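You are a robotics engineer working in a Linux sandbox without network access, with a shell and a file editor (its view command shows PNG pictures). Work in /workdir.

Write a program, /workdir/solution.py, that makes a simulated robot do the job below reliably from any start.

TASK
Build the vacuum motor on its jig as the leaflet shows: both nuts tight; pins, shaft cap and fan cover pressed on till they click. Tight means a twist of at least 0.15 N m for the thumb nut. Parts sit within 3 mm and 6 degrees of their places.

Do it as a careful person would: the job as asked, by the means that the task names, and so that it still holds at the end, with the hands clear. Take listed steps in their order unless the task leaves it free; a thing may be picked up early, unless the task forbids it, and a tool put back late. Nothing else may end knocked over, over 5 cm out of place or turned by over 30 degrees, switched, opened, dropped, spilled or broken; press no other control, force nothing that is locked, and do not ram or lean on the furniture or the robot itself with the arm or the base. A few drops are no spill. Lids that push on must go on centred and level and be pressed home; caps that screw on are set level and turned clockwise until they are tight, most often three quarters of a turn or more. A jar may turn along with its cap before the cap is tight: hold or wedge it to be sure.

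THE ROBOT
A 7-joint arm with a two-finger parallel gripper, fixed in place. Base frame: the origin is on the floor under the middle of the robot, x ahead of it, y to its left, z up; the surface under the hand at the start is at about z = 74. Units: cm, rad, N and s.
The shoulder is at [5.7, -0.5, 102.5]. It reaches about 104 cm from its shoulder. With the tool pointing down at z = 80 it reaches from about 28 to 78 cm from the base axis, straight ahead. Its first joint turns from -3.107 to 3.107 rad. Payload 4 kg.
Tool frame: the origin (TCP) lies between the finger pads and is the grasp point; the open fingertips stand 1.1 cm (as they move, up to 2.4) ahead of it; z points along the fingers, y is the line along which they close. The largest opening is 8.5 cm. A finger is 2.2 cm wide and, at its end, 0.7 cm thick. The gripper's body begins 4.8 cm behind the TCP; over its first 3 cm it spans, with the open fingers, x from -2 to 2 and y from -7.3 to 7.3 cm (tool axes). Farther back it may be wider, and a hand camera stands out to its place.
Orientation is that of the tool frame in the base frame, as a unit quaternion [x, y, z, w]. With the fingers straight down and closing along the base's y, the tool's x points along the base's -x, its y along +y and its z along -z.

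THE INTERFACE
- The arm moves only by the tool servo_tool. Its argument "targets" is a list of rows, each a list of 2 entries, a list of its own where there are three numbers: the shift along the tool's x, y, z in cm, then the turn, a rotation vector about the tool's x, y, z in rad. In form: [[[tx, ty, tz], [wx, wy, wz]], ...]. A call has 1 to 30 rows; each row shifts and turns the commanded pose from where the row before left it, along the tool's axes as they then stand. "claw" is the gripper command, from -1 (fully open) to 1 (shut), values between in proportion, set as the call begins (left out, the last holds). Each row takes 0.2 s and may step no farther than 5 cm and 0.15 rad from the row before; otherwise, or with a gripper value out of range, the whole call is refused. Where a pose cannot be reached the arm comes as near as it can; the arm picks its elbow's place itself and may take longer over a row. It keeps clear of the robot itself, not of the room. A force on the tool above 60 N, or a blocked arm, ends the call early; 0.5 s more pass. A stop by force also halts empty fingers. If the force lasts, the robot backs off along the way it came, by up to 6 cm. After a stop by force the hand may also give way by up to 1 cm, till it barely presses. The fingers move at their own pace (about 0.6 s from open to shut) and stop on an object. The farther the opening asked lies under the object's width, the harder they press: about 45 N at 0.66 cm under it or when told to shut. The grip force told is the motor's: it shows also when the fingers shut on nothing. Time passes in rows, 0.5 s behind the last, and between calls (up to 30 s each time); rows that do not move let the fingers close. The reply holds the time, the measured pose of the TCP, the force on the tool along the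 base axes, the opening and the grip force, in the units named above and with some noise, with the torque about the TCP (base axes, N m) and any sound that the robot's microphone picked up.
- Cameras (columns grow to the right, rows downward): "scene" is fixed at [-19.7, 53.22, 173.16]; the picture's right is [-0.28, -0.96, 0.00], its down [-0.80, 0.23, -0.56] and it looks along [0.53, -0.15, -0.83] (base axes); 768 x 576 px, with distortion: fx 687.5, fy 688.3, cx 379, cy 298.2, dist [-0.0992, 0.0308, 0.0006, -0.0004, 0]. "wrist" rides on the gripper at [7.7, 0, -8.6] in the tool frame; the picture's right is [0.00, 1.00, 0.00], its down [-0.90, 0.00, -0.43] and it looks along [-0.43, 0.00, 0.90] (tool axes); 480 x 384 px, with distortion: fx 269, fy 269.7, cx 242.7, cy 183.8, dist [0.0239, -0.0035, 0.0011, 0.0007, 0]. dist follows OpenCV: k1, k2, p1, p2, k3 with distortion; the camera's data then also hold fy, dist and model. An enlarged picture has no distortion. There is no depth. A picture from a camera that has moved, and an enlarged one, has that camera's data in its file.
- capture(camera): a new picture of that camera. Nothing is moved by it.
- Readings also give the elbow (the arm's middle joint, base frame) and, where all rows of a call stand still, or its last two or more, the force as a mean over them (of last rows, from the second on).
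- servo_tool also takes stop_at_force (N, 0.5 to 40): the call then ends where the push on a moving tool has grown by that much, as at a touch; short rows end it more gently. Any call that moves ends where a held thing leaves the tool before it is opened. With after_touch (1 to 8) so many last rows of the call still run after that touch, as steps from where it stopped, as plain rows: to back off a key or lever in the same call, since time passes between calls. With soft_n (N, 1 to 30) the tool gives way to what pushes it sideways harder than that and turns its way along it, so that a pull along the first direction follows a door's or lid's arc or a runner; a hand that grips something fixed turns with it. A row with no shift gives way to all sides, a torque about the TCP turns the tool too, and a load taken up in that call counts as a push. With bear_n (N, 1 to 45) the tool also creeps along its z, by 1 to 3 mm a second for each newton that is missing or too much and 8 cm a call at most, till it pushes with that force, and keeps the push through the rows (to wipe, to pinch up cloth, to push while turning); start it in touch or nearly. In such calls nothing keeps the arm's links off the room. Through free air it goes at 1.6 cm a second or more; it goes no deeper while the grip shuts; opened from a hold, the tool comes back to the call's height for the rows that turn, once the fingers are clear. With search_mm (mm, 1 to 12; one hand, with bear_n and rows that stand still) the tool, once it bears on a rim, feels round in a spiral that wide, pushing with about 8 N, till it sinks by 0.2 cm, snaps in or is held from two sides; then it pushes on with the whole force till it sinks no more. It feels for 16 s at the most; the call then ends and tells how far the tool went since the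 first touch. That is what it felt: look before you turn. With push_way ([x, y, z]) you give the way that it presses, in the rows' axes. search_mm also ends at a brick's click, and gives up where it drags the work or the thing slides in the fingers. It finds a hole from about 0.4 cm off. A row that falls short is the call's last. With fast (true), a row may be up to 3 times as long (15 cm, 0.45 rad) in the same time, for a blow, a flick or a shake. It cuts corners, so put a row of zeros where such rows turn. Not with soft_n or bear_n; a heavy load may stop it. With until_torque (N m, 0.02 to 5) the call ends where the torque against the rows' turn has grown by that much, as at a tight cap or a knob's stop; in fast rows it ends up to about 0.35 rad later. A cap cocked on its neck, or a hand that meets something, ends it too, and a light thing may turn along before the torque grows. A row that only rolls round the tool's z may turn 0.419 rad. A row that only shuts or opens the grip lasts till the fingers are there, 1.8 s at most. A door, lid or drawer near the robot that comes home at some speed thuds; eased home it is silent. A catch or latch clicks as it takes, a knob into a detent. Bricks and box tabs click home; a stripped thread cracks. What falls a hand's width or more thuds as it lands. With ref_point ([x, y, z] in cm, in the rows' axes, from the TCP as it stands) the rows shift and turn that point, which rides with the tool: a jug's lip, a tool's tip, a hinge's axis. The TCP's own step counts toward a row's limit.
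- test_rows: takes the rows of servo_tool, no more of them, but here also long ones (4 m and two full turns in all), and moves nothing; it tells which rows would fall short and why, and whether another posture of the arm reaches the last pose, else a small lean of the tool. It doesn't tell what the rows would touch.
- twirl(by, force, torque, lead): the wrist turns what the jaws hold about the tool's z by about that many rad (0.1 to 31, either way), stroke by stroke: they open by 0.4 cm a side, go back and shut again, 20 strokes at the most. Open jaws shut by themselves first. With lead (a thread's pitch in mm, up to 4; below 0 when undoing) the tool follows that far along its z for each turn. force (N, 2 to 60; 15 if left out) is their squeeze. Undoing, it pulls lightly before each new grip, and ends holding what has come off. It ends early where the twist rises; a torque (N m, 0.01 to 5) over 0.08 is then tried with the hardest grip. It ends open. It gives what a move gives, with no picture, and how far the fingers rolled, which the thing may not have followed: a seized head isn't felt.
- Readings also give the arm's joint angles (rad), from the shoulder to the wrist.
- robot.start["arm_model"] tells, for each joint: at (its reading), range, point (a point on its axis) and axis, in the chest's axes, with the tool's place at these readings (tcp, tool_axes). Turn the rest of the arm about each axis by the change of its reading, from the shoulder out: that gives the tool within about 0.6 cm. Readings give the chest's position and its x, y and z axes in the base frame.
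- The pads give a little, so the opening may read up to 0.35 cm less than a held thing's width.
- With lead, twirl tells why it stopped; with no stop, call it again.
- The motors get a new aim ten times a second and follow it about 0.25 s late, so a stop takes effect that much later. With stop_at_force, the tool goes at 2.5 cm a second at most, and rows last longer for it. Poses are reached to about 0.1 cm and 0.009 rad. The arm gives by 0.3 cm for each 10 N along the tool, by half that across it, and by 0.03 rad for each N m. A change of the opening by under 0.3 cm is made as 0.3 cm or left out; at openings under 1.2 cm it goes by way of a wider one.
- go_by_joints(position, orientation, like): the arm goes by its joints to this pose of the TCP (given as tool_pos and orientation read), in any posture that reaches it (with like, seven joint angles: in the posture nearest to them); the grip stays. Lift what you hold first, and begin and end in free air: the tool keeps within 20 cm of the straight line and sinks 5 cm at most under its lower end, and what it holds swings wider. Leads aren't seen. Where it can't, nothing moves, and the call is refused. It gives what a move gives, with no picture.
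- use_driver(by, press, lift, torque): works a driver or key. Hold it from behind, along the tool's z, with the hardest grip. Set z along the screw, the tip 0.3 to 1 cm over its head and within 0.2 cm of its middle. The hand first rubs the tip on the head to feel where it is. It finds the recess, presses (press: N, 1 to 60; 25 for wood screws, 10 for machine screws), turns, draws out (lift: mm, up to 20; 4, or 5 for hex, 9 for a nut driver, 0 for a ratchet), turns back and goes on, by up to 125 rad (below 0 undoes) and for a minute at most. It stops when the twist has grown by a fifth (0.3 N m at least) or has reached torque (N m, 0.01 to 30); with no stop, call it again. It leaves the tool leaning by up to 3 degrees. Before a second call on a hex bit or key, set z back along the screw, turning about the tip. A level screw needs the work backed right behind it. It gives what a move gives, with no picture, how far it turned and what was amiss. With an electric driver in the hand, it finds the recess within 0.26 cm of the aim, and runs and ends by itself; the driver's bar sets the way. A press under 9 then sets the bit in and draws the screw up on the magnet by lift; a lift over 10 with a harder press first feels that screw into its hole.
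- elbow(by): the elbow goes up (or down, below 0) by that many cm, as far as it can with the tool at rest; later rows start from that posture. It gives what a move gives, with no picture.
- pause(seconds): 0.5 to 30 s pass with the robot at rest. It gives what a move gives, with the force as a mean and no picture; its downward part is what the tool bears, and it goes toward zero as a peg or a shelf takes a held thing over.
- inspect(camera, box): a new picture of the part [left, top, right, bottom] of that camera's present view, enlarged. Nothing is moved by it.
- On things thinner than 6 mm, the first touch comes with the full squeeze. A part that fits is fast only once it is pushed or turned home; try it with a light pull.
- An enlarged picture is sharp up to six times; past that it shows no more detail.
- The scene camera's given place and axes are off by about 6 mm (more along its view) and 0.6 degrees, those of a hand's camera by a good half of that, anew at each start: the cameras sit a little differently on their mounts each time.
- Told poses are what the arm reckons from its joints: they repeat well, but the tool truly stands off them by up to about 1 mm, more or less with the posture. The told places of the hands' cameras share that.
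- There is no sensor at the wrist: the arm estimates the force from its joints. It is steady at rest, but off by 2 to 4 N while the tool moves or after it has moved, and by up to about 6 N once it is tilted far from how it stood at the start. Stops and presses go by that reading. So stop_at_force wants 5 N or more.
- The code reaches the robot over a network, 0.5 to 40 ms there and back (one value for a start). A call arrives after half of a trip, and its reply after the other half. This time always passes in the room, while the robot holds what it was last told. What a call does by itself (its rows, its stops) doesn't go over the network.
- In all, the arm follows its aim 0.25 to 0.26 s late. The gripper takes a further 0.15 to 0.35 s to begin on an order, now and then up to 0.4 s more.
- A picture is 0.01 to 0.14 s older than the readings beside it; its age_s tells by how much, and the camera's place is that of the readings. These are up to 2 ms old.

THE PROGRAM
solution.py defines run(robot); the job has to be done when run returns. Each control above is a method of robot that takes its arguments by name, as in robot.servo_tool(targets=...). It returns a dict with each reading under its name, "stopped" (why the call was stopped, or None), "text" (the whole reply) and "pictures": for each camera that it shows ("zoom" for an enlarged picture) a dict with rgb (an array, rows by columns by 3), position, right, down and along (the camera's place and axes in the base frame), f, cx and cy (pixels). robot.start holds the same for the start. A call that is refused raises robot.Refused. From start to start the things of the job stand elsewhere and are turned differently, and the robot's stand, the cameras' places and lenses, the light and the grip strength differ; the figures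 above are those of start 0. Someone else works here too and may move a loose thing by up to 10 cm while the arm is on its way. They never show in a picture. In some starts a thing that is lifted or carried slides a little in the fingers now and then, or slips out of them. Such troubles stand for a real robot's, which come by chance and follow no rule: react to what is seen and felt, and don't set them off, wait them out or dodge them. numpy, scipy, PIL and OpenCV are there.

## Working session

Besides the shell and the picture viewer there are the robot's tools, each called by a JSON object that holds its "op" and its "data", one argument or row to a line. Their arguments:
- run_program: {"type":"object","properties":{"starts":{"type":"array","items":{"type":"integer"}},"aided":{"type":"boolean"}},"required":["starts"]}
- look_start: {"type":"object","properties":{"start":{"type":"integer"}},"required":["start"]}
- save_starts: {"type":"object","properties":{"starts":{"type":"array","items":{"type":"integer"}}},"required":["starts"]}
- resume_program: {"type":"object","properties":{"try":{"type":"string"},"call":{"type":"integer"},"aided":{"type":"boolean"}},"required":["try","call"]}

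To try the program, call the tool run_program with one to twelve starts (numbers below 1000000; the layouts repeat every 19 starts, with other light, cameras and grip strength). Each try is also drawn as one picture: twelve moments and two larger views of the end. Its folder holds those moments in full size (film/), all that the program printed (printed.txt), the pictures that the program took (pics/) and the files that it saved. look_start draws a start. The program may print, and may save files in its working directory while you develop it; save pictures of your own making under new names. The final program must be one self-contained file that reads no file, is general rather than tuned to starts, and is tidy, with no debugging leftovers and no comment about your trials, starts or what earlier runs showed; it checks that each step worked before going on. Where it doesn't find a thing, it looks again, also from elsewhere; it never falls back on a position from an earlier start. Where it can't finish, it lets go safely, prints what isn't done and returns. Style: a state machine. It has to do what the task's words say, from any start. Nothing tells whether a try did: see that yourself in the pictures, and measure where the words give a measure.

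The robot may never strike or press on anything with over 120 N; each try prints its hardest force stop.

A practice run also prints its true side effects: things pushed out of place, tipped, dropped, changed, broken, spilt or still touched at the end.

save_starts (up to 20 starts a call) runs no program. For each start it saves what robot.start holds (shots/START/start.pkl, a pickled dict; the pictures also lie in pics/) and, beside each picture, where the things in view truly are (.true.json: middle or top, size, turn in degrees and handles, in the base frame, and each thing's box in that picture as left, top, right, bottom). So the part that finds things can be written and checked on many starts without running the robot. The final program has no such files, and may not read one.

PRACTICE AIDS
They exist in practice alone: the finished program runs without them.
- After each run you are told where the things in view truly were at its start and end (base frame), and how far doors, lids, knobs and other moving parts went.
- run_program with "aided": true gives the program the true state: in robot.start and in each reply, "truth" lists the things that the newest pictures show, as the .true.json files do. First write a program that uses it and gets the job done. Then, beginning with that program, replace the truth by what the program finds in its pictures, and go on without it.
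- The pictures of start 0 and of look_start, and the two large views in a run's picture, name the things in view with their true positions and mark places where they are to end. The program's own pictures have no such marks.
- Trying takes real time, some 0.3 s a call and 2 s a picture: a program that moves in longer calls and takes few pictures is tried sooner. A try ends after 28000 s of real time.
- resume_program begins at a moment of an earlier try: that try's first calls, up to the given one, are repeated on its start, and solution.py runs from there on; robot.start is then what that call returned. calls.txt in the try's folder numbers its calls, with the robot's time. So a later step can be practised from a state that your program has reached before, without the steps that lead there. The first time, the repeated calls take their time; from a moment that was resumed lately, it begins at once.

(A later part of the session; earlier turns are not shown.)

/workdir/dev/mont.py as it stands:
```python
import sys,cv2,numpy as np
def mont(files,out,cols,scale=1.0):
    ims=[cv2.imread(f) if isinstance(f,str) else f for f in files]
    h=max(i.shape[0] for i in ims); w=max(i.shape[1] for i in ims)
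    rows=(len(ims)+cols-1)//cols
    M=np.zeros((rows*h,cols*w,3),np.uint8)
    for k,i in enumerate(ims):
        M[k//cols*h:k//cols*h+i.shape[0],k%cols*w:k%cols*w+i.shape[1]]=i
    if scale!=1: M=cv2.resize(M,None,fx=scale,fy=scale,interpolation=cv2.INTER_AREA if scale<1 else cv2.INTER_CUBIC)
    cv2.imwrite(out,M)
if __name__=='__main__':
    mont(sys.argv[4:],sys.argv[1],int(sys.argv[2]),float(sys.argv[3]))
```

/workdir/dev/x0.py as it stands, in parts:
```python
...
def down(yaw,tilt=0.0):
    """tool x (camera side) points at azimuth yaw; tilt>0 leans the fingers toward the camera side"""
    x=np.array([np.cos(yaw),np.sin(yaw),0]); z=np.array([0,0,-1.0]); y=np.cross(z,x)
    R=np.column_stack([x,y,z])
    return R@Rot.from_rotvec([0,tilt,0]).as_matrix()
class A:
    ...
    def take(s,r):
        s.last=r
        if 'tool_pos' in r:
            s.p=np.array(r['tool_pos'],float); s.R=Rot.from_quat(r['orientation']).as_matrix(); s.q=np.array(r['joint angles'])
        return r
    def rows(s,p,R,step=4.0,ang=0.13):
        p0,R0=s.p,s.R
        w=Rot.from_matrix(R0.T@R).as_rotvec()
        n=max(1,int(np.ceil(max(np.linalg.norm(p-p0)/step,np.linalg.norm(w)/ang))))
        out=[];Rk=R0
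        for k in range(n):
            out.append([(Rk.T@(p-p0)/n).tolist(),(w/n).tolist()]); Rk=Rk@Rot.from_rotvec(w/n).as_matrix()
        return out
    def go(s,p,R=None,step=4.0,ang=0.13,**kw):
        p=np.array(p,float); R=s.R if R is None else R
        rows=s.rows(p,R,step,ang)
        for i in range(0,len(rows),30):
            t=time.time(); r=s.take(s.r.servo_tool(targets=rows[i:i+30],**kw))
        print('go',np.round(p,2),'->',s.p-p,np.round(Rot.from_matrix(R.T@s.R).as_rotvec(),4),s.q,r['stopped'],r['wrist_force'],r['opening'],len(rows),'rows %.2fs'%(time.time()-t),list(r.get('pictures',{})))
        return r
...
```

```bash
cd /workdir; ls runs; head -c 5000 runs/*3_start0/printed.txt
```

```text
002_start0
003_start0
/workdir/runs/003_start0 2
go [44. 34. 95.] -> [ 0.06 -0.1   0.14] [0.0012 0.0026 0.004 ] [ 0.194  0.775 -1.028  1.393  0.661  1.34   2.597] None [0.4, 0.4, -1.2] 8.52 7 rows 0.97s []
time: 2.7
tool_pos: [44.06, 33.9, 95.14]
orientation: [-0.341, 0.94, -0.001, -0.001]
wrist_force: [0.4, 0.4, -1.2]
wrist_torque: [0.0, 0.01, -0.02]
opening: 8.52
grip_force: 0.1
joint angles: [0.194, 0.775, -1.028, 1.393, 0.661, 1.34, 2.597]
elbow: [34.69, 4.82, 132.91]
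joints allow a turn about the tool's z of: [6.283, -0.698]
chest position: [-0.01, -0.0, 102.48]
chest axes: [[1.0, 0.0, 0.0], [0.0, 1.0, 0.0], [0.0, 0.0, 1.0]]
dict_keys(['stopped', 'text', 'time', 'tool_pos', 'orientation', 'wrist_force', 'wrist_torque', 'opening', 'grip_force', 'joint angles', 'elbow', "joints allow a turn about the tool's z of", 'chest position', 'chest axes', 'truth', 'pictures'])
taken dict_keys(['stopped', 'text', 'taken', 'truth', 'pictures'])
{'position': array([ 38.23,  29.02, 103.77]), 'right': array([-0.6412,  0.7673,  0.    ]), 'down': array([0.6932, 0.5793, 0.4288]), 'along': array([ 0.3291,  0.2751, -0.9034]), 'f': 269.0, 'cx': 242.7, 'cy': 183.8, 'fy': 269.7, 'dist': array([ 0.0239, -0.0035,  0.0011,  0.0007,  0.    ]), 'model': 'radial', 'age_s': 0.02, 'rgb': (384, 480, 3)}
 zoom [135, 70, 356, 246] 2.18 times; it has an f, cx and cy of its own 0.37s
dict_keys(['stopped', 'text', '2.18 times; it has an f, cx and cy of its own', 'truth', 'pictures'])
{'position': array([ 38.23,  29.02, 103.77]), 'right': array([-0.6412,  0.7673,  0.    ]), 'down': array([0.6932, 0.5793, 0.4289]), 'along': array([ 0.3291,  0.2751, -0.9034]), 'f': 586.5, 'cx': 234.1, 'cy': 247.8, 'age_s': 0.027, 'rgb': (384, 480, 3)}
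motor bearing
go [73.91 -3.53 95.14] -> [ 0.07186454  0.04343144 -0.1       ] [-0.0079  0.0022 -0.004 ] [-0.171  1.131 -0.768  0.382  0.681  1.724  2.998] None [-0.1, 0.9, -1.3] 8.52 12 rows 1.16s []
go [73.91 -3.53 88.  ] -> [0.10186454 0.03343144 0.01      ] [ 0.008  -0.0002 -0.004 ] [-0.23   1.161 -0.789  0.599  0.716  1.538  2.911] None [-0.2, -0.3, -0.5] 8.52 2 rows 0.69s []
 zoom [203, 40, 283, 104] 6.01 times; it has an f, cx and cy of its own 0.38s
motor bearing
go [65.5  -3.1  88.01] -> [ 0.0572981   0.14607555 -0.18      ] [-0.0001 -0.002   0.004 ] [-0.405  0.963 -0.824  1.141  0.677  1.295  2.724] None [1.7, -0.3, -0.7] 8.52 3 rows 0.74s []
 zoom [201, 142, 281, 206] 6.00 times; it has an f, cx and cy of its own 0.33s
wound rotor
go [63.6   0.46 88.  ] -> [-0.04975262 -0.05172146  0.04      ] [ 0.    -0.006  0.   ] [-0.384  0.923 -0.841  1.239  0.677  1.255  2.698] None [0.8, -1.5, -0.1] 8.52 1 rows 0.29s []
 zoom [87, 0, 399, 179] 1.55 times; it has an f, cx and cy of its own 0.39s
wound rotor
go [53.9   0.38 88.04] -> [-0.03006425  0.08603155  0.1       ] [-0.002 -0.     0.   ] [-0.527  0.764 -0.911  1.621  0.661  1.091  2.581] None [0.4, -0.6, -0.5] 8.52 3 rows 0.44s []
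 zoom [114, 80, 367, 282] 1.91 times; it has an f, cx and cy of its own 0.30s
lock pin
go [73.75  5.85 88.14] -> [ 0.00192729 -0.11796067 -0.01      ] [-0.0022  0.0039 -0.0019] [-0.101  1.161 -0.803  0.602  0.719  1.541  2.911] None [0.0, 0.6, -2.2] 8.52 6 rows 0.88s []
 zoom [204, 43, 284, 107] 6.01 times; it has an f, cx and cy of its own 0.57s
lock pin
go [65.41  5.13 88.13] -> [-0.00740963  0.07199884 -0.11      ] [-0.0022  0.0039 -0.0019] [-0.276  0.976 -0.857  1.129  0.7    1.319  2.723] None [-0.2, 0.0, -1.6] 8.52 3 rows 0.66s []
 zoom [201, 143, 281, 207] 6.00 times; it has an f, cx and cy of its own 0.30s
fan cover
go [73.31  9.64 88.02] -> [ 0.0070436  -0.12188264  0.19      ] [ 0.0046 -0.0077  0.0082] [-0.051  1.152 -0.808  0.625  0.73   1.525  2.889] None [-0.2, 0.5, -0.4] 8.52 3 rows 0.68s []
 zoom [138, 152, 351, 322] 2.26 times; it has an f, cx and cy of its own 0.40s
fan cover
go [73.31  9.64 88.21] -> [-0.0329564   0.03811736 -0.06      ] [-0.0024  0.0058 -0.0079] [-0.042  1.166 -0.812  0.592  0.726  1.55   2.916] None [0.6, 0.8, -0.8] 8.52 1 rows 0.34s []
 zoom [134, 154, 347, 325] 2.26 times; it has an f, cx and cy of its own 0.31s
nut
go [54.44 13.   88.15] -> [ 0.00301015  0.05471004 -0.09      ] [ 0.0042 -0.0015  0.0015] [-0.251  0.817 -0.929  1.538  0.7    1.145  2.578] None [1.2, 0.6, -0.3] 8.52 5 rows 0.64s []
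 zoom [202, 22, 282, 86] 6.02 times; it has an f, cx and cy of its own 0.61s
nut
go [45.07 10.48 88.06] -> [0.04168567 0.14825713 0.04      ] [0.0017 0.0022 0.0035] [-0.387  0.658 -0.993  1.871  0.665  0.988  2.498] None [0.4, 0.7, 0.0] 8.52 3 rows 0.65s []
 zoom [201, 142, 281, 206] 6.00 times; it has an f, cx and cy of its own 0.30s
block
go [66.33 19.35 88.1 ] -> [-0.02205794  0.02820783 -0.06      ] [-0.0043  0.0014 -0.0028] [ 0.007  1.056 -0.864  0.932  0.731  1.41   2.782] None [-0.1, 0.3, -2.0] 8.52 6 rows 0.67s []
 zoom [85, 0, 398, 180] 1.54 times; it has an f, cx and cy of its own 0.31s
block
go [57.1  16.39 88.04] -> [-0.11556937 -0.13914489  0.02      ] [ 0.0012 -0.0079 -0.0008] [-0.166  0.876 -0.923  1.412  0.72
```

```bash
cd /workdir; ls runs/003_start0/pics | grep png | tr '\n' ' '; python3 dev/mont.py /tmp/v/a.png 4 1 $(ls runs/003_start0/pics/*zoom.png | sed -n 1,16p); python3 dev/mont.py /tmp/v/b.png 4 1 $(ls runs/003_start0/pics/*zoom.png | sed -n 17,37p)
```

```text
000_scene.png 000_wrist.png 002_wrist.png 003_zoom.png 007_zoom.png 009_zoom.png 011_zoom.png 013_zoom.png 016_zoom.png 018_zoom.png 020_zoom.png 022_zoom.png 025_zoom.png 027_zoom.png 029_zoom.png 032_zoom.png 034_zoom.png 036_zoom.png 039_zoom.png 041_zoom.png 043_zoom.png 046_zoom.png 048_zoom.png 050_zoom.png 053_zoom.png 055_zoom.png 057_zoom.png 059_zoom.png 061_zoom.png 064_zoom.png 066_zoom.png 068_zoom.png 071_zoom.png 073_zoom.png 075_zoom.png 077_zoom.png 081_zoom.png 083_zoom.png 085_zoom.png 087_zoom.png 
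```

View /tmp/v/a.png

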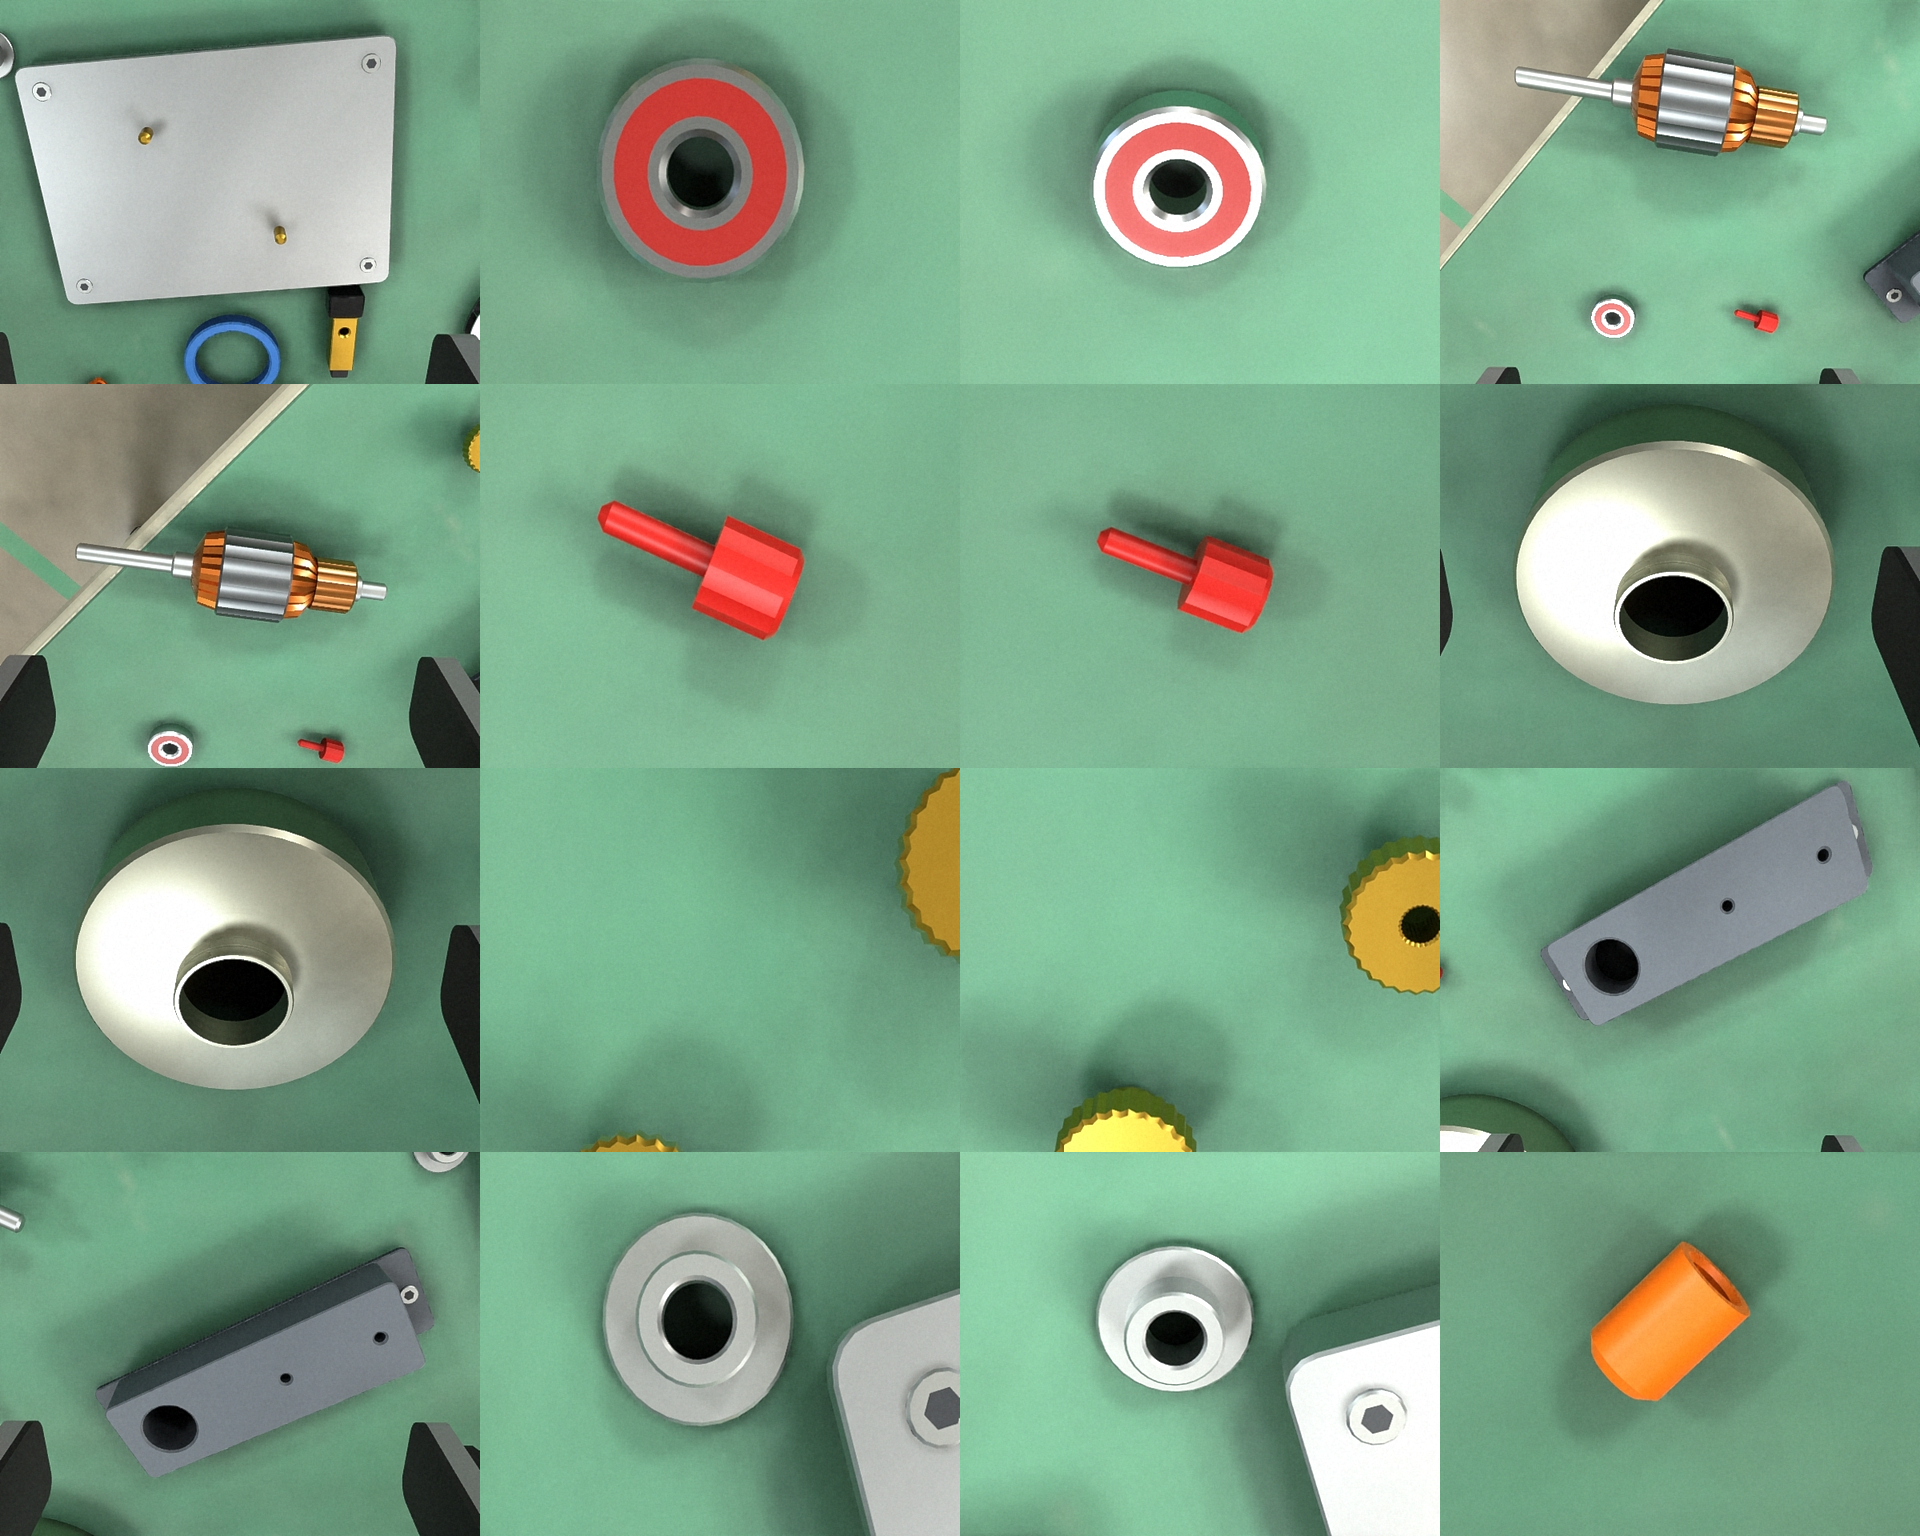

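View /tmp/v/b.png

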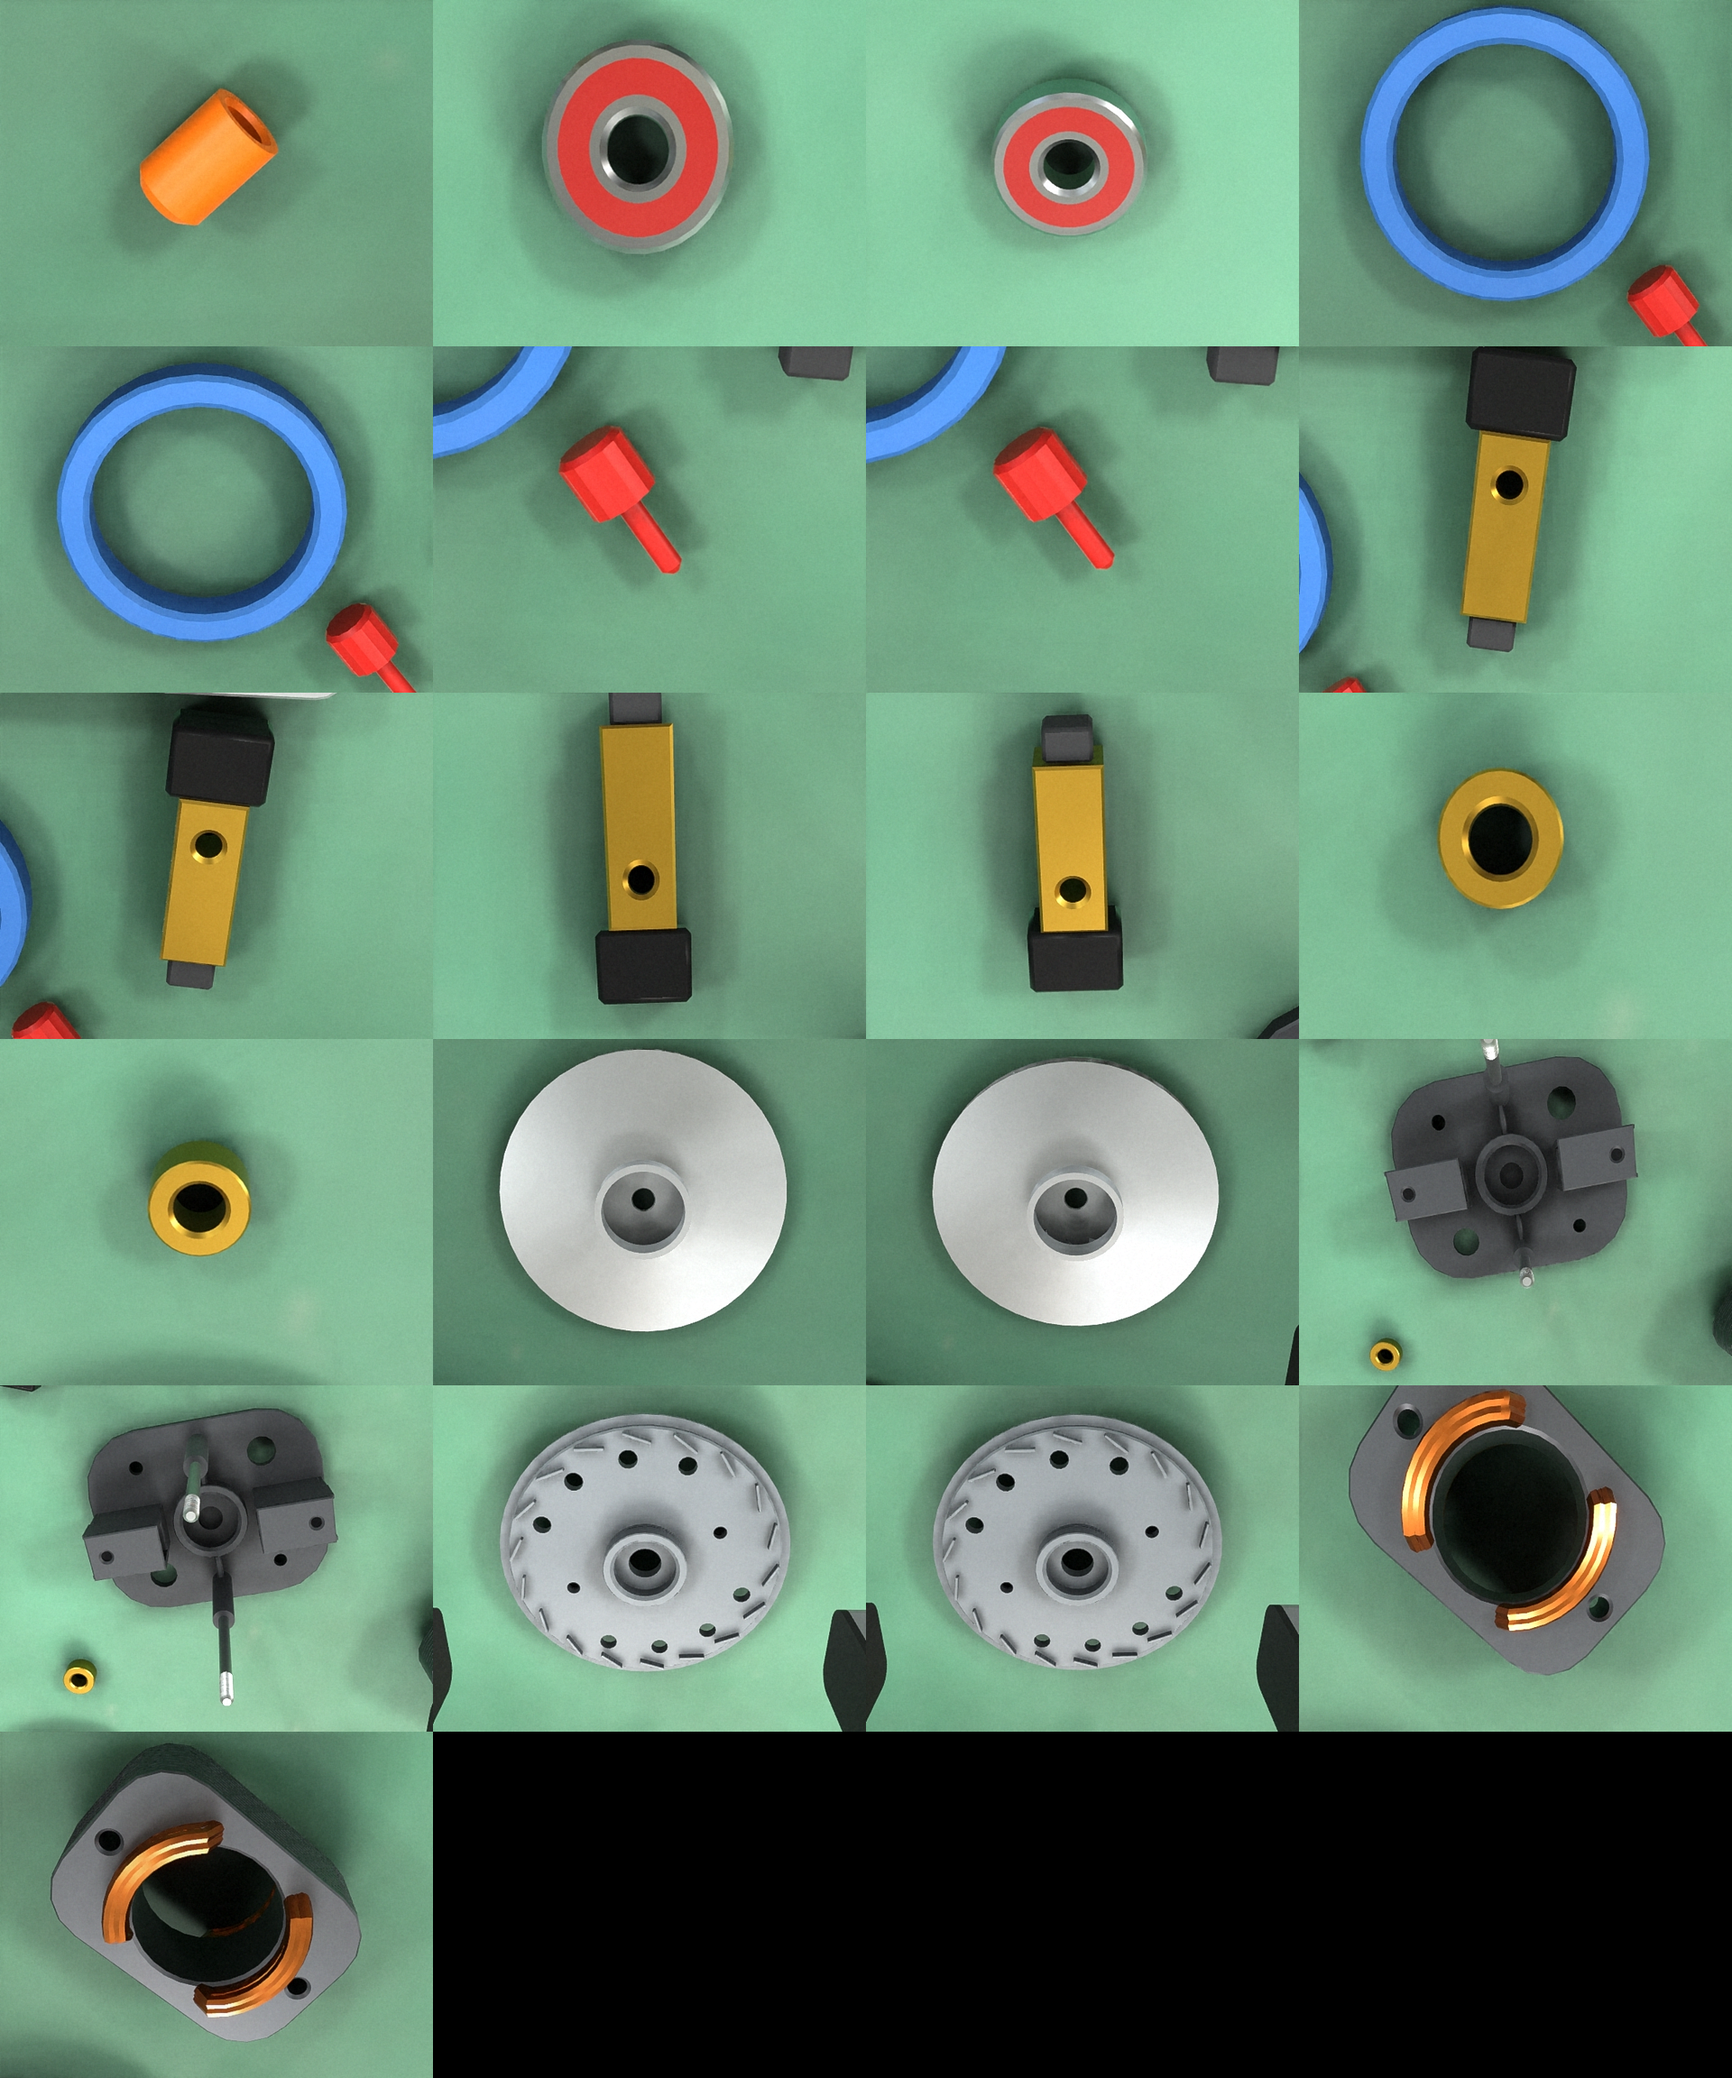

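```bash
cd /workdir; python3 - <<'E'
import json
S={}
for s in range(19):
    for t in json.load(open(f'shots/{s}/pics/000_scene.true.json'))['things']+json.load(open(f'shots/{s}/pics/000_wrist.true.json'))['things']:
        S.setdefault(t['name'],set()).add(tuple(t['size']))
print(S)
E
cat > solution.py <<'E'
import sys,os; sys.path.insert(0,'/workdir/dev')
from x0 import *
def run(robot):
    a=A(robot)
    def st(rows,**kw):
        r=a.take(robot.servo_tool(targets=rows,**kw)); print(len(rows),rows[0][0],kw,'t',r['time'],r['tool_pos'],r['orientation'],r['wrist_force'],r['opening'],r['grip_force'],r['stopped']); return r
    Z=[[0,0,0],[0,0,0]]
    r=robot.go_by_joints(position=[45,0,100],orientation=[1,0,0,0],like=[0,0.5,0,1.5,0,1.1,0]); a.take(r); print(r['text'])
    for k in range(2): st([Z])
    for k in range(4): st([[[0.03,0,0],[0,0,0]]])
    for k in range(4): st([[[-0.03,0,0],[0,0,0]]])
    st([[[2,0,0],[0,0,0]]]*2); st([Z]); st([[[-2,0,0],[0,0,0]]]*2); st([Z]);
    for k in range(3): st([[[0,0.05,0],[0,0,0]]])
    for k in range(3): st([[[0,0,0],[0.003,0,0]]])
    for k in range(3): st([[[0,0,0],[-0.003,0,0]]])
    sc=robot.start['pictures']['scene']
    def shot():
        v=np.array([sc['right'],sc['down'],sc['along']])@(a.p-a.R[:,2]*7-sc['position']); u=sc['cx']+sc['f']*v[0]/v[2]; w=sc['cy']+sc['f']*v[1]/v[2]
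        h=sc['f']*11.5/v[2]
        r=robot.inspect(camera='scene',box=[int(u-h*4/3),int(w-h),int(u+h*4/3),int(w+h)]); log.append((a.p,a.R,a.last['opening'],r['pictures']['zoom']))
    log=[]
    P=np.array([45,20,105.]); d=P-sc['position']; d/=np.linalg.norm(d)
    dn=np.array(sc['down']); z=dn-d*(dn@d); z/=np.linalg.norm(z)
    z=-z
    z=np.cross(d,[0,0,1.]); z/=np.linalg.norm(z)
    z=np.cross(d,z)
    if z[2]>0: z=-z
    x=d; R=np.column_stack([x,np.cross(z,x),z])
    P=P+z*7
    a.go(P,R); a.go(P,R); shot()
    st([Z]*3,claw=0.4); shot()
    st([Z]*3,claw=1); shot()
    a.go(P,R@Rot.from_rotvec([0,0,np.pi/2]).as_matrix()); shot()
    pickle.dump(log,open('log.pkl','wb'))
    a.go([45,20,100],down(0.3)); a.go([41,18,80],down(0.3))
    for claw in (1,0.6,0.3,0,-0.5):
        st([Z]*3,claw=claw)
        r=st([[[0,0,0.5],[0,0,0]]]*14,stop_at_force=6); 
        if claw==1: print(r['text'])
        st([Z]*2); st([[[0,0,-0.05],[0,0,0]],Z,Z]);st([[[0,0,-0.05],[0,0,0]],Z,Z]);st([[[0,0,-0.1],[0,0,0]],Z,Z]);st([[[0,0,-1.5],[0,0,0]],Z,Z])
    st([Z]*3,claw=1); st([[[0,0,-1.5],[0,0,0]],Z,Z])
E
```

```text
{'end frame': {(11.4, 9.2, 11.7)}, 'wound stator': {(5.9, 8.4, 4.6)}, 'wound rotor': {(3.9, 3.9, 13.9)}, 'fan bracket': {(12.6, 12.6, 3.0)}, 'shaft spacer': {(1.6, 1.6, 1.0)}, 'fan impeller': {(10.8, 10.8, 2.1)}, 'flanged collar': {(2.3, 2.3, 0.9)}, 'inlet seal': {(5.7, 5.7, 1.0)}, 'motor bearing': {(2.5, 2.5, 0.8)}, 'brush holder': {(5.8, 2.0, 1.4)}, 'shaft cap': {(1.4, 1.4, 2.0)}, 'fan cover': {(12.6, 12.6, 5.5)}, 'lock pin': {(1.2, 1.2, 2.6)}}
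```

{"op": "run_program", "data": {
  "starts": [0]
}}

```text
start 0: the program ran to its end; ended at 88 s after 72 calls; force stops 0; side effects: none; picture: runs/004_start0/film.png
truly, at the start (base frame, cm): end frame middle [25.2, 42.9, 79.8], turned -14.0 degrees; wound stator middle [13.8, 56.0, 76.3], turned -139.0 degrees; wound rotor middle [55.9, 0.4, 76.0], turned -8.0 degrees; fan bracket middle [23.2, 70.0, 75.5], turned -80.0 degrees; shaft spacer middle [35.6, 48.5, 74.5], turned -54.0 degrees; fan impeller middle [40.8, 56.9, 75.0], turned -44.0 degrees; flanged collar middle [48.6, 22.7, 74.5], turned -15.0 degrees; inlet seal middle [54.6, 43.1, 74.5], turned 122.0 degrees; motor bearing middle [35.4, 21.6, 74.4], turned 52.0 degrees; brush holder middle [29.1, 31.4, 74.7], turned 56.0 degrees; motor bearing middle [67.5, -3.2, 74.4], turned 170.0 degrees; brush holder middle [48.9, 46.7, 74.7], turned -140.0 degrees; shaft cap middle [62.3, 38.0, 74.7], turned 169.0 degrees; fan cover middle [80.7, 10.7, 76.7], turned -14.0 degrees; lock pin middle [67.4, 5.3, 74.6], turned -108.0 degrees; lock pin middle [54.7, 48.3, 74.6], turned 79.0 degrees
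truly, at the end (base frame, cm): end frame middle [25.2, 42.9, 79.8], turned -14.0 degrees; wound stator middle [13.8, 56.0, 76.3], turned -139.0 degrees; wound rotor middle [55.9, 0.4, 76.0], turned -8.0 degrees; fan bracket middle [23.2, 70.0, 75.5], turned -80.0 degrees; shaft spacer middle [35.6, 48.5, 74.5], turned -54.0 degrees; fan impeller middle [40.8, 56.9, 75.0], turned -44.0 degrees; flanged collar middle [48.6, 22.7, 74.5], turned -15.0 degrees; inlet seal middle [54.6, 43.1, 74.5], turned 122.0 degrees; motor bearing middle [35.4, 21.6, 74.4], turned 52.0 degrees; brush holder middle [29.1, 31.4, 74.7], turned 56.0 degrees; motor bearing middle [67.5, -3.2, 74.4], turned 170.0 degrees; brush holder middle [48.9, 46.7, 74.7], turned -140.0 degrees; shaft cap middle [62.3, 38.0, 74.7], turned 169.0 degrees; fan cover middle [80.7, 10.7, 76.7], turned -14.0 degrees; lock pin middle [67.4, 5.3, 74.6], turned -108.0 degrees; lock pin middle [54.7, 48.3, 74.6], turned 79.0 degrees
.989, 0.149, 0.0, 0.001] [-0.3, 0.1, 0.1] 3.0 0.0 None
3 [0, 0, -0.05] {} t 64.4 [40.96, 18.05, 76.35] [0.989, 0.149, 0.0, 0.001] [-0.4, 0.3, 0.1] 3.0 0.0 None
3 [0, 0, -0.05] {} t 65.5 [40.97, 18.04, 76.45] [0.989, 0.149, 0.0, 0.001] [-0.5, -0.2, 0.3] 3.0 0.1 None
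3 [0, 0, -0.1] {} t 66.7 [40.94, 18.03, 76.56] [0.989, 0.149, 0.0, 0.001] [0.0, -0.3, -0.8] 3.0 0.0 None
3 [0, 0, -1.5] {} t 67.8 [40.9, 18.03, 78.05] [0.989, 0.148, 0.001, 0.001] [1.1, 0.4, -1.8] 3.0 0.0 None
3 [0, 0, 0] {'claw': 0} t 69.3 [40.9, 18.03, 78.04] [0.989, 0.148, 0.001, 0.001] [1.0, 0.4, -1.8] 4.28 0.0 None
14 [0, 0, 0.5] {'stop_at_force': 6} t 71.0 [40.94, 18.03, 76.2] [0.989, 0.148, 0.0, 0.0] [1.5, 0.8, 0.7] 4.28 0.2 stopped in row 6: the force on the tool changed by as much as was asked; the commanded pose now lies on the row's line, as far along as the tool got
2 [0, 0, 0] {} t 71.9 [40.93, 18.04, 76.21] [0.989, 0.149, 0.0, 0.001] [1.5, 0.8, 0.0] 4.28 0.1 None
3 [0, 0, -0.05] {} t 73.1 [40.94, 18.04, 76.21] [0.989, 0.149, 0.0, 0.001] [1.4, 0.8, -0.2] 4.28 0.1 None
3 [0, 0, -0.05] {} t 74.2 [40.93, 18.05, 76.31] [0.989, 0.148, 0.001, 0.001] [0.2, 1.3, -2.0] 4.28 0.1 None
3 [0, 0, -0.1] {} t 75.3 [40.94, 18.04, 76.4] [0.989, 0.148, 0.001, 0.001] [2.4, 0.5, -1.8] 4.28 0.1 None
3 [0, 0, -1.5] {} t 76.5 [40.94, 18.08, 77.9] [0.989, 0.149, 0.001, 0.001] [0.9, 1.0, -1.1] 4.28 0.1 None
3 [0, 0, 0] {'claw': -0.5} t 78.0 [40.94, 18.08, 77.89] [0.989, 0.148, 0.001, 0.001] [0.9, 1.0, -1.1] 6.4 0.1 None
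14 [0, 0, 0.5] {'stop_at_force': 6} t 79.8 [40.95, 17.96, 75.79] [0.989, 0.148, 0.0, 0.0] [0.0, -0.2, 1.2] 6.4 0.6 stopped in row 6: the force on the tool changed by as much as was asked; the commanded pose now lies on the row's line, as far along as the tool got
2 [0, 0, 0] {} t 80.7 [40.95, 17.97, 75.8] [0.989, 0.149, 0.0, 0.0] [-0.2, -0.5, 1.0] 6.4 0.0 None
3 [0, 0, -0.05] {} t 81.9 [40.99, 18.08, 75.78] [0.989, 0.148, 0.001, 0.001] [0.6, 0.5, 0.2] 6.4 0.2 None
3 [0, 0, -0.05] {} t 83.0 [40.99, 18.07, 75.9] [0.989, 0.148, 0.001, 0.001] [0.1, -0.4, -0.8] 6.4 0.0 None
3 [0, 0, -0.1] {} t 84.1 [40.95, 18.06, 75.99] [0.989, 0.148, 0.001, 0.001] [0.3, 0.6, -0.4] 6.4 0.0 None
3 [0, 0, -1.5] {} t 85.3 [40.9, 18.03, 77.47] [0.989, 0.149, 0.001, 0.001] [0.4, 0.7, -0.9] 6.4 0.1 None
3 [0, 0, 0] {'claw': 1} t 87.0 [40.91, 18.03, 77.48] [0.989, 0.149, 0.001, 0.001] [0.3, 0.6, -0.8] 0.0 35.9 None
3 [0, 0, -1.5] {} t 88.1 [40.93, 18.02, 79.0] [0.989, 0.148, 0.001, 0.001] [0.3, -0.4, -1.7] 0.0 36.0 None
```

```bash
cd /workdir; d=$(ls -d runs/* | tail -1); head -c 6000 $d/printed.txt; python3 dev/mont.py /tmp/v/a.png 2 0.9 $d/pics/*zoom.png
```

```text
time: 8.3
tool_pos: [44.99, -0.0, 100.02]
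orientation: [1.0, 0.002, 0.0, 0.001]
wrist_force: [0.8, 0.1, 0.2]
wrist_torque: [-0.06, 0.19, -0.05]
opening: 8.52
grip_force: 0.1
joint angles: [-0.206, 0.257, -0.26, 1.726, 0.073, 1.169, -0.07]
elbow: [16.19, -2.68, 143.21]
chest position: [-0.01, -0.0, 102.48]
chest axes: [[1.0, 0.0, 0.0], [0.0, 1.0, 0.0], [0.0, 0.0, 1.0]]
1 [0, 0, 0] {} t 9.1 [44.98, -0.05, 100.03] [1.0, 0.001, 0.0, 0.001] [1.3, -0.1, 0.3] 8.52 0.0 None
1 [0, 0, 0] {} t 9.8 [44.98, -0.04, 100.02] [1.0, 0.002, 0.0, 0.001] [1.2, -0.1, 0.3] 8.52 0.1 None
1 [0.03, 0, 0] {} t 10.5 [44.98, -0.04, 100.02] [1.0, 0.002, 0.0, 0.001] [1.4, 0.1, 0.3] 8.52 0.1 None
1 [0.03, 0, 0] {} t 11.3 [45.1, 0.03, 100.01] [1.0, 0.002, 0.0, 0.001] [-0.3, -0.3, -2.3] 8.52 0.2 None
1 [0.03, 0, 0] {} t 12.0 [45.1, 0.02, 100.01] [1.0, 0.001, 0.0, 0.001] [-0.4, -0.3, -2.3] 8.52 0.0 None
1 [0.03, 0, 0] {} t 12.7 [45.1, 0.02, 100.01] [1.0, 0.001, 0.0, 0.001] [-0.3, -0.3, -2.3] 8.52 0.1 None
1 [-0.03, 0, 0] {} t 13.5 [45.1, 0.02, 100.01] [1.0, 0.001, 0.0, 0.001] [-0.4, -0.2, -2.3] 8.52 0.0 None
1 [-0.03, 0, 0] {} t 14.2 [45.1, 0.02, 100.01] [1.0, 0.001, 0.0, 0.001] [-0.4, -0.3, -2.3] 8.52 0.0 None
1 [-0.03, 0, 0] {} t 14.9 [45.1, 0.02, 100.01] [1.0, 0.002, 0.0, 0.001] [-0.3, -0.3, -2.2] 8.52 0.1 None
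1 [-0.03, 0, 0] {} t 15.7 [45.02, -0.0, 100.02] [1.0, 0.001, 0.0, 0.001] [0.9, 0.3, -0.9] 8.52 0.1 None
2 [2, 0, 0] {} t 16.6 [49.05, 0.0, 99.99] [1.0, 0.002, -0.002, 0.001] [0.1, -0.7, -1.2] 8.52 0.0 None
1 [0, 0, 0] {} t 17.4 [49.01, -0.03, 100.02] [1.0, 0.002, 0.0, 0.001] [0.1, -0.2, -0.5] 8.52 0.1 None
2 [-2, 0, 0] {} t 18.3 [45.01, -0.01, 99.97] [1.0, 0.001, 0.001, 0.001] [1.0, 1.0, -0.1] 8.52 0.0 None
1 [0, 0, 0] {} t 19.0 [45.01, -0.02, 99.98] [1.0, 0.001, 0.0, 0.001] [1.3, 1.0, -0.3] 8.52 0.0 None
1 [0, 0.05, 0] {} t 19.8 [45.01, -0.02, 99.97] [1.0, 0.001, 0.0, 0.001] [1.4, 1.0, -0.1] 8.52 0.0 None
1 [0, 0.05, 0] {} t 20.5 [44.98, -0.13, 99.97] [1.0, 0.001, 0.0, 0.001] [0.4, 1.1, -0.6] 8.52 0.1 None
1 [0, 0.05, 0] {} t 21.2 [44.98, -0.12, 99.98] [1.0, 0.002, 0.0, 0.001] [0.5, 1.2, -0.6] 8.52 0.1 None
1 [0, 0, 0] {} t 22.0 [44.98, -0.12, 99.97] [1.0, 0.002, 0.0, 0.001] [0.5, 1.1, -0.6] 8.52 0.1 None
1 [0, 0, 0] {} t 22.7 [44.99, -0.12, 99.97] [1.0, 0.002, 0.001, -0.003] [-0.2, 1.4, -1.3] 8.52 0.0 None
1 [0, 0, 0] {} t 23.4 [44.98, -0.13, 99.98] [1.0, 0.002, 0.001, -0.003] [-0.3, 1.4, -1.1] 8.52 0.0 None
1 [0, 0, 0] {} t 24.2 [44.98, -0.13, 99.97] [1.0, 0.001, 0.001, -0.003] [-0.2, 1.5, -1.2] 8.52 0.1 None
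1 [0, 0, 0] {} t 24.9 [44.98, -0.13, 99.97] [1.0, 0.001, 0.001, -0.003] [-0.3, 1.4, -1.2] 8.52 0.0 None
1 [0, 0, 0] {} t 25.6 [44.98, -0.14, 99.98] [1.0, 0.001, 0.0, 0.001] [-0.2, -0.2, -1.2] 8.52 0.1 None
go [40.74 22.19 99.89] -> [0.05818425 0.02364945 0.0776157 ] [ 0.0002 -0.004  -0.0007] [ 0.082  0.698 -0.267  1.304 -0.354  1.705 -0.759] None [1.1, 0.5, -1.2] 8.52 7 rows 0.69s []
go [40.74 22.19 99.89] -> [ 0.05818425  0.02364945 -0.0123843 ] [ 0.0041  0.0044 -0.0011] [ 0.082  0.693 -0.265  1.312 -0.353  1.695 -0.756] None [0.4, 0.9, -1.7] 8.52 1 rows 0.27s []
3 [0, 0, 0] {'claw': 0.4} t 30.7 [40.79, 22.16, 99.86] [0.905, -0.219, -0.355, -0.088] [-0.9, 0.5, -1.1] 2.56 0.0 None
3 [0, 0, 0] {'claw': 1} t 32.2 [40.79, 22.16, 99.86] [0.905, -0.219, -0.355, -0.088] [-0.9, 0.4, -1.0] 0.0 36.3 None
go [40.74 22.19 99.89] -> [-0.01181575  0.00364945 -0.0823843 ] [-0.0027  0.003   0.0028] [ 0.305  0.677  0.14   1.319 -0.52   1.782 -2.157] None [0.6, 0.6, -1.4] 0.0 13 rows 1.35s []
go [ 45.  20. 100.] -> [ 0.07 -0.04  0.04] [-0.0023  0.0017 -0.001 ] [ 0.216  0.377 -0.361  1.571  0.141  1.22  -0.302] None [0.7, -0.1, -1.4] 0.0 19 rows 1.85s []
go [41. 18. 80.] -> [-0.04  0.06  0.  ] [-0.002  -0.0003  0.0009] [ 0.291  0.597 -0.255  2.007  0.269  0.569 -0.433] None [0.9, -0.4, -0.2] 0.0 6 rows 1.06s []
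3 [0, 0, 0] {'claw': 1} t 42.7 [40.96, 18.07, 80.05] [0.989, 0.149, 0.0, 0.001] [1.2, -0.4, -0.5] 0.0 35.6 None
14 [0, 0, 0.5] {'stop_at_force': 6} t 45.1 [40.9, 18.04, 76.37] [0.989, 0.149, 0.0, 0.001] [0.3, 1.2, 0.2] 0.0 36.2 stopped in row 9: the force on the tool changed by as much as was asked; the commanded pose now lies on the row's line, as far along as the tool got
time: 45.1
tool_pos: [40.9, 18.04, 76.37]
orientation: [0.989, 0.149, 0.0, 0.001]
wrist_force: [0.3, 1.2, 0.2]
wrist_torque: [-0.09, -0.18, 0.03]
opening: 0.0
grip_force: 36.2
joint angles: [0.326, 0.675, -0.209, 2.032, 0.298, 0.463, -0.461]
elbow: [31.0, 7.89, 135.4]
joints allow a turn about the tool's z of: [4.014, -4.363]
chest position: [-0.01, -0.0, 102.48]
chest axes: [[1.0, 0.0, 0.0], [0.0, 1.0, 0.0], [0.0, 0.0, 1.0]]
stopped in row 9: the force on the tool changed by as much as was asked; the commanded pose now lies on the row's line, as far along as the tool got
2 [0, 0, 0] {} t 46.0 [40.9, 18.02, 76.37] [0.989, 0.149, 0.0, 0.001] [0.3, 1.0, -0.1] 0.0 35.9 None
3 [0, 0, -0.05] {} t 47.1 [40.9, 18.02, 76.37] [0.989, 0.149, 0.0, 0.001] [0.2, 0.7, 0.0] 0.0 35.9 None
3 [0, 0, -0.05] {} t 48.3 [40.91, 18.04, 76.49] [0.989, 0.149, 0.0, 0.001] [0.9, 0.9, 0.7] 0.0 36.5 None
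3 [0, 0, -0.1] {} t 49.4 [40.91, 18.05, 76.6] [0.989, 0.149, 0.0, 0.001] [1.5, 0.3, -0.8] 0.0 35.8 None
3 [0, 0, -1.5] {} t 50.6 [40.89, 18.04, 78.11] [0.989, 0.149, 0.0, 0.001] [-0.2, -0.3, -2.4] 0.0 36.1 None
3 [0, 0, 0] {'claw': 0.6} t 52.1 [40.89, 18.04, 78.11] [0.989, 0.149, 0.0, 0.001] [-0.2, -0.2, -2.3] 1.68 0.1 None
14 [0, 0, 0.5] {'stop_at_force': 6} t 53.7 [40.96, 18.1, 76.42] [0.989, 0.149, 0.0, 0.0] [0.1, 0.1, 0.2] 1.68 0.1 stopped in row 5: the force on the tool changed by as much as was asked; the commanded pose now lies on the row's line, as far along as the tool got
2 [0, 0, 0] {} t 54.6 [40.96, 18.1, 76.42] [0.989, 0.149, 0.0, 0.001] [0.0, 0.0, -0.1] 1.68 0.5 None
3 [0, 0, -0.05] {} t 55.8 [40.96, 18.1, 76.42] [0.989, 0.149, 0.0, 0.001] [-0.1, 0.0, -0.1] 1.68 0.3 None
3 [0, 0, -0.05] {} t 56.9 [40.92, 18.0, 76.53] [0.989, 0.149, 0.0, 0.001] [0.7, 1.2, -1.6]
```

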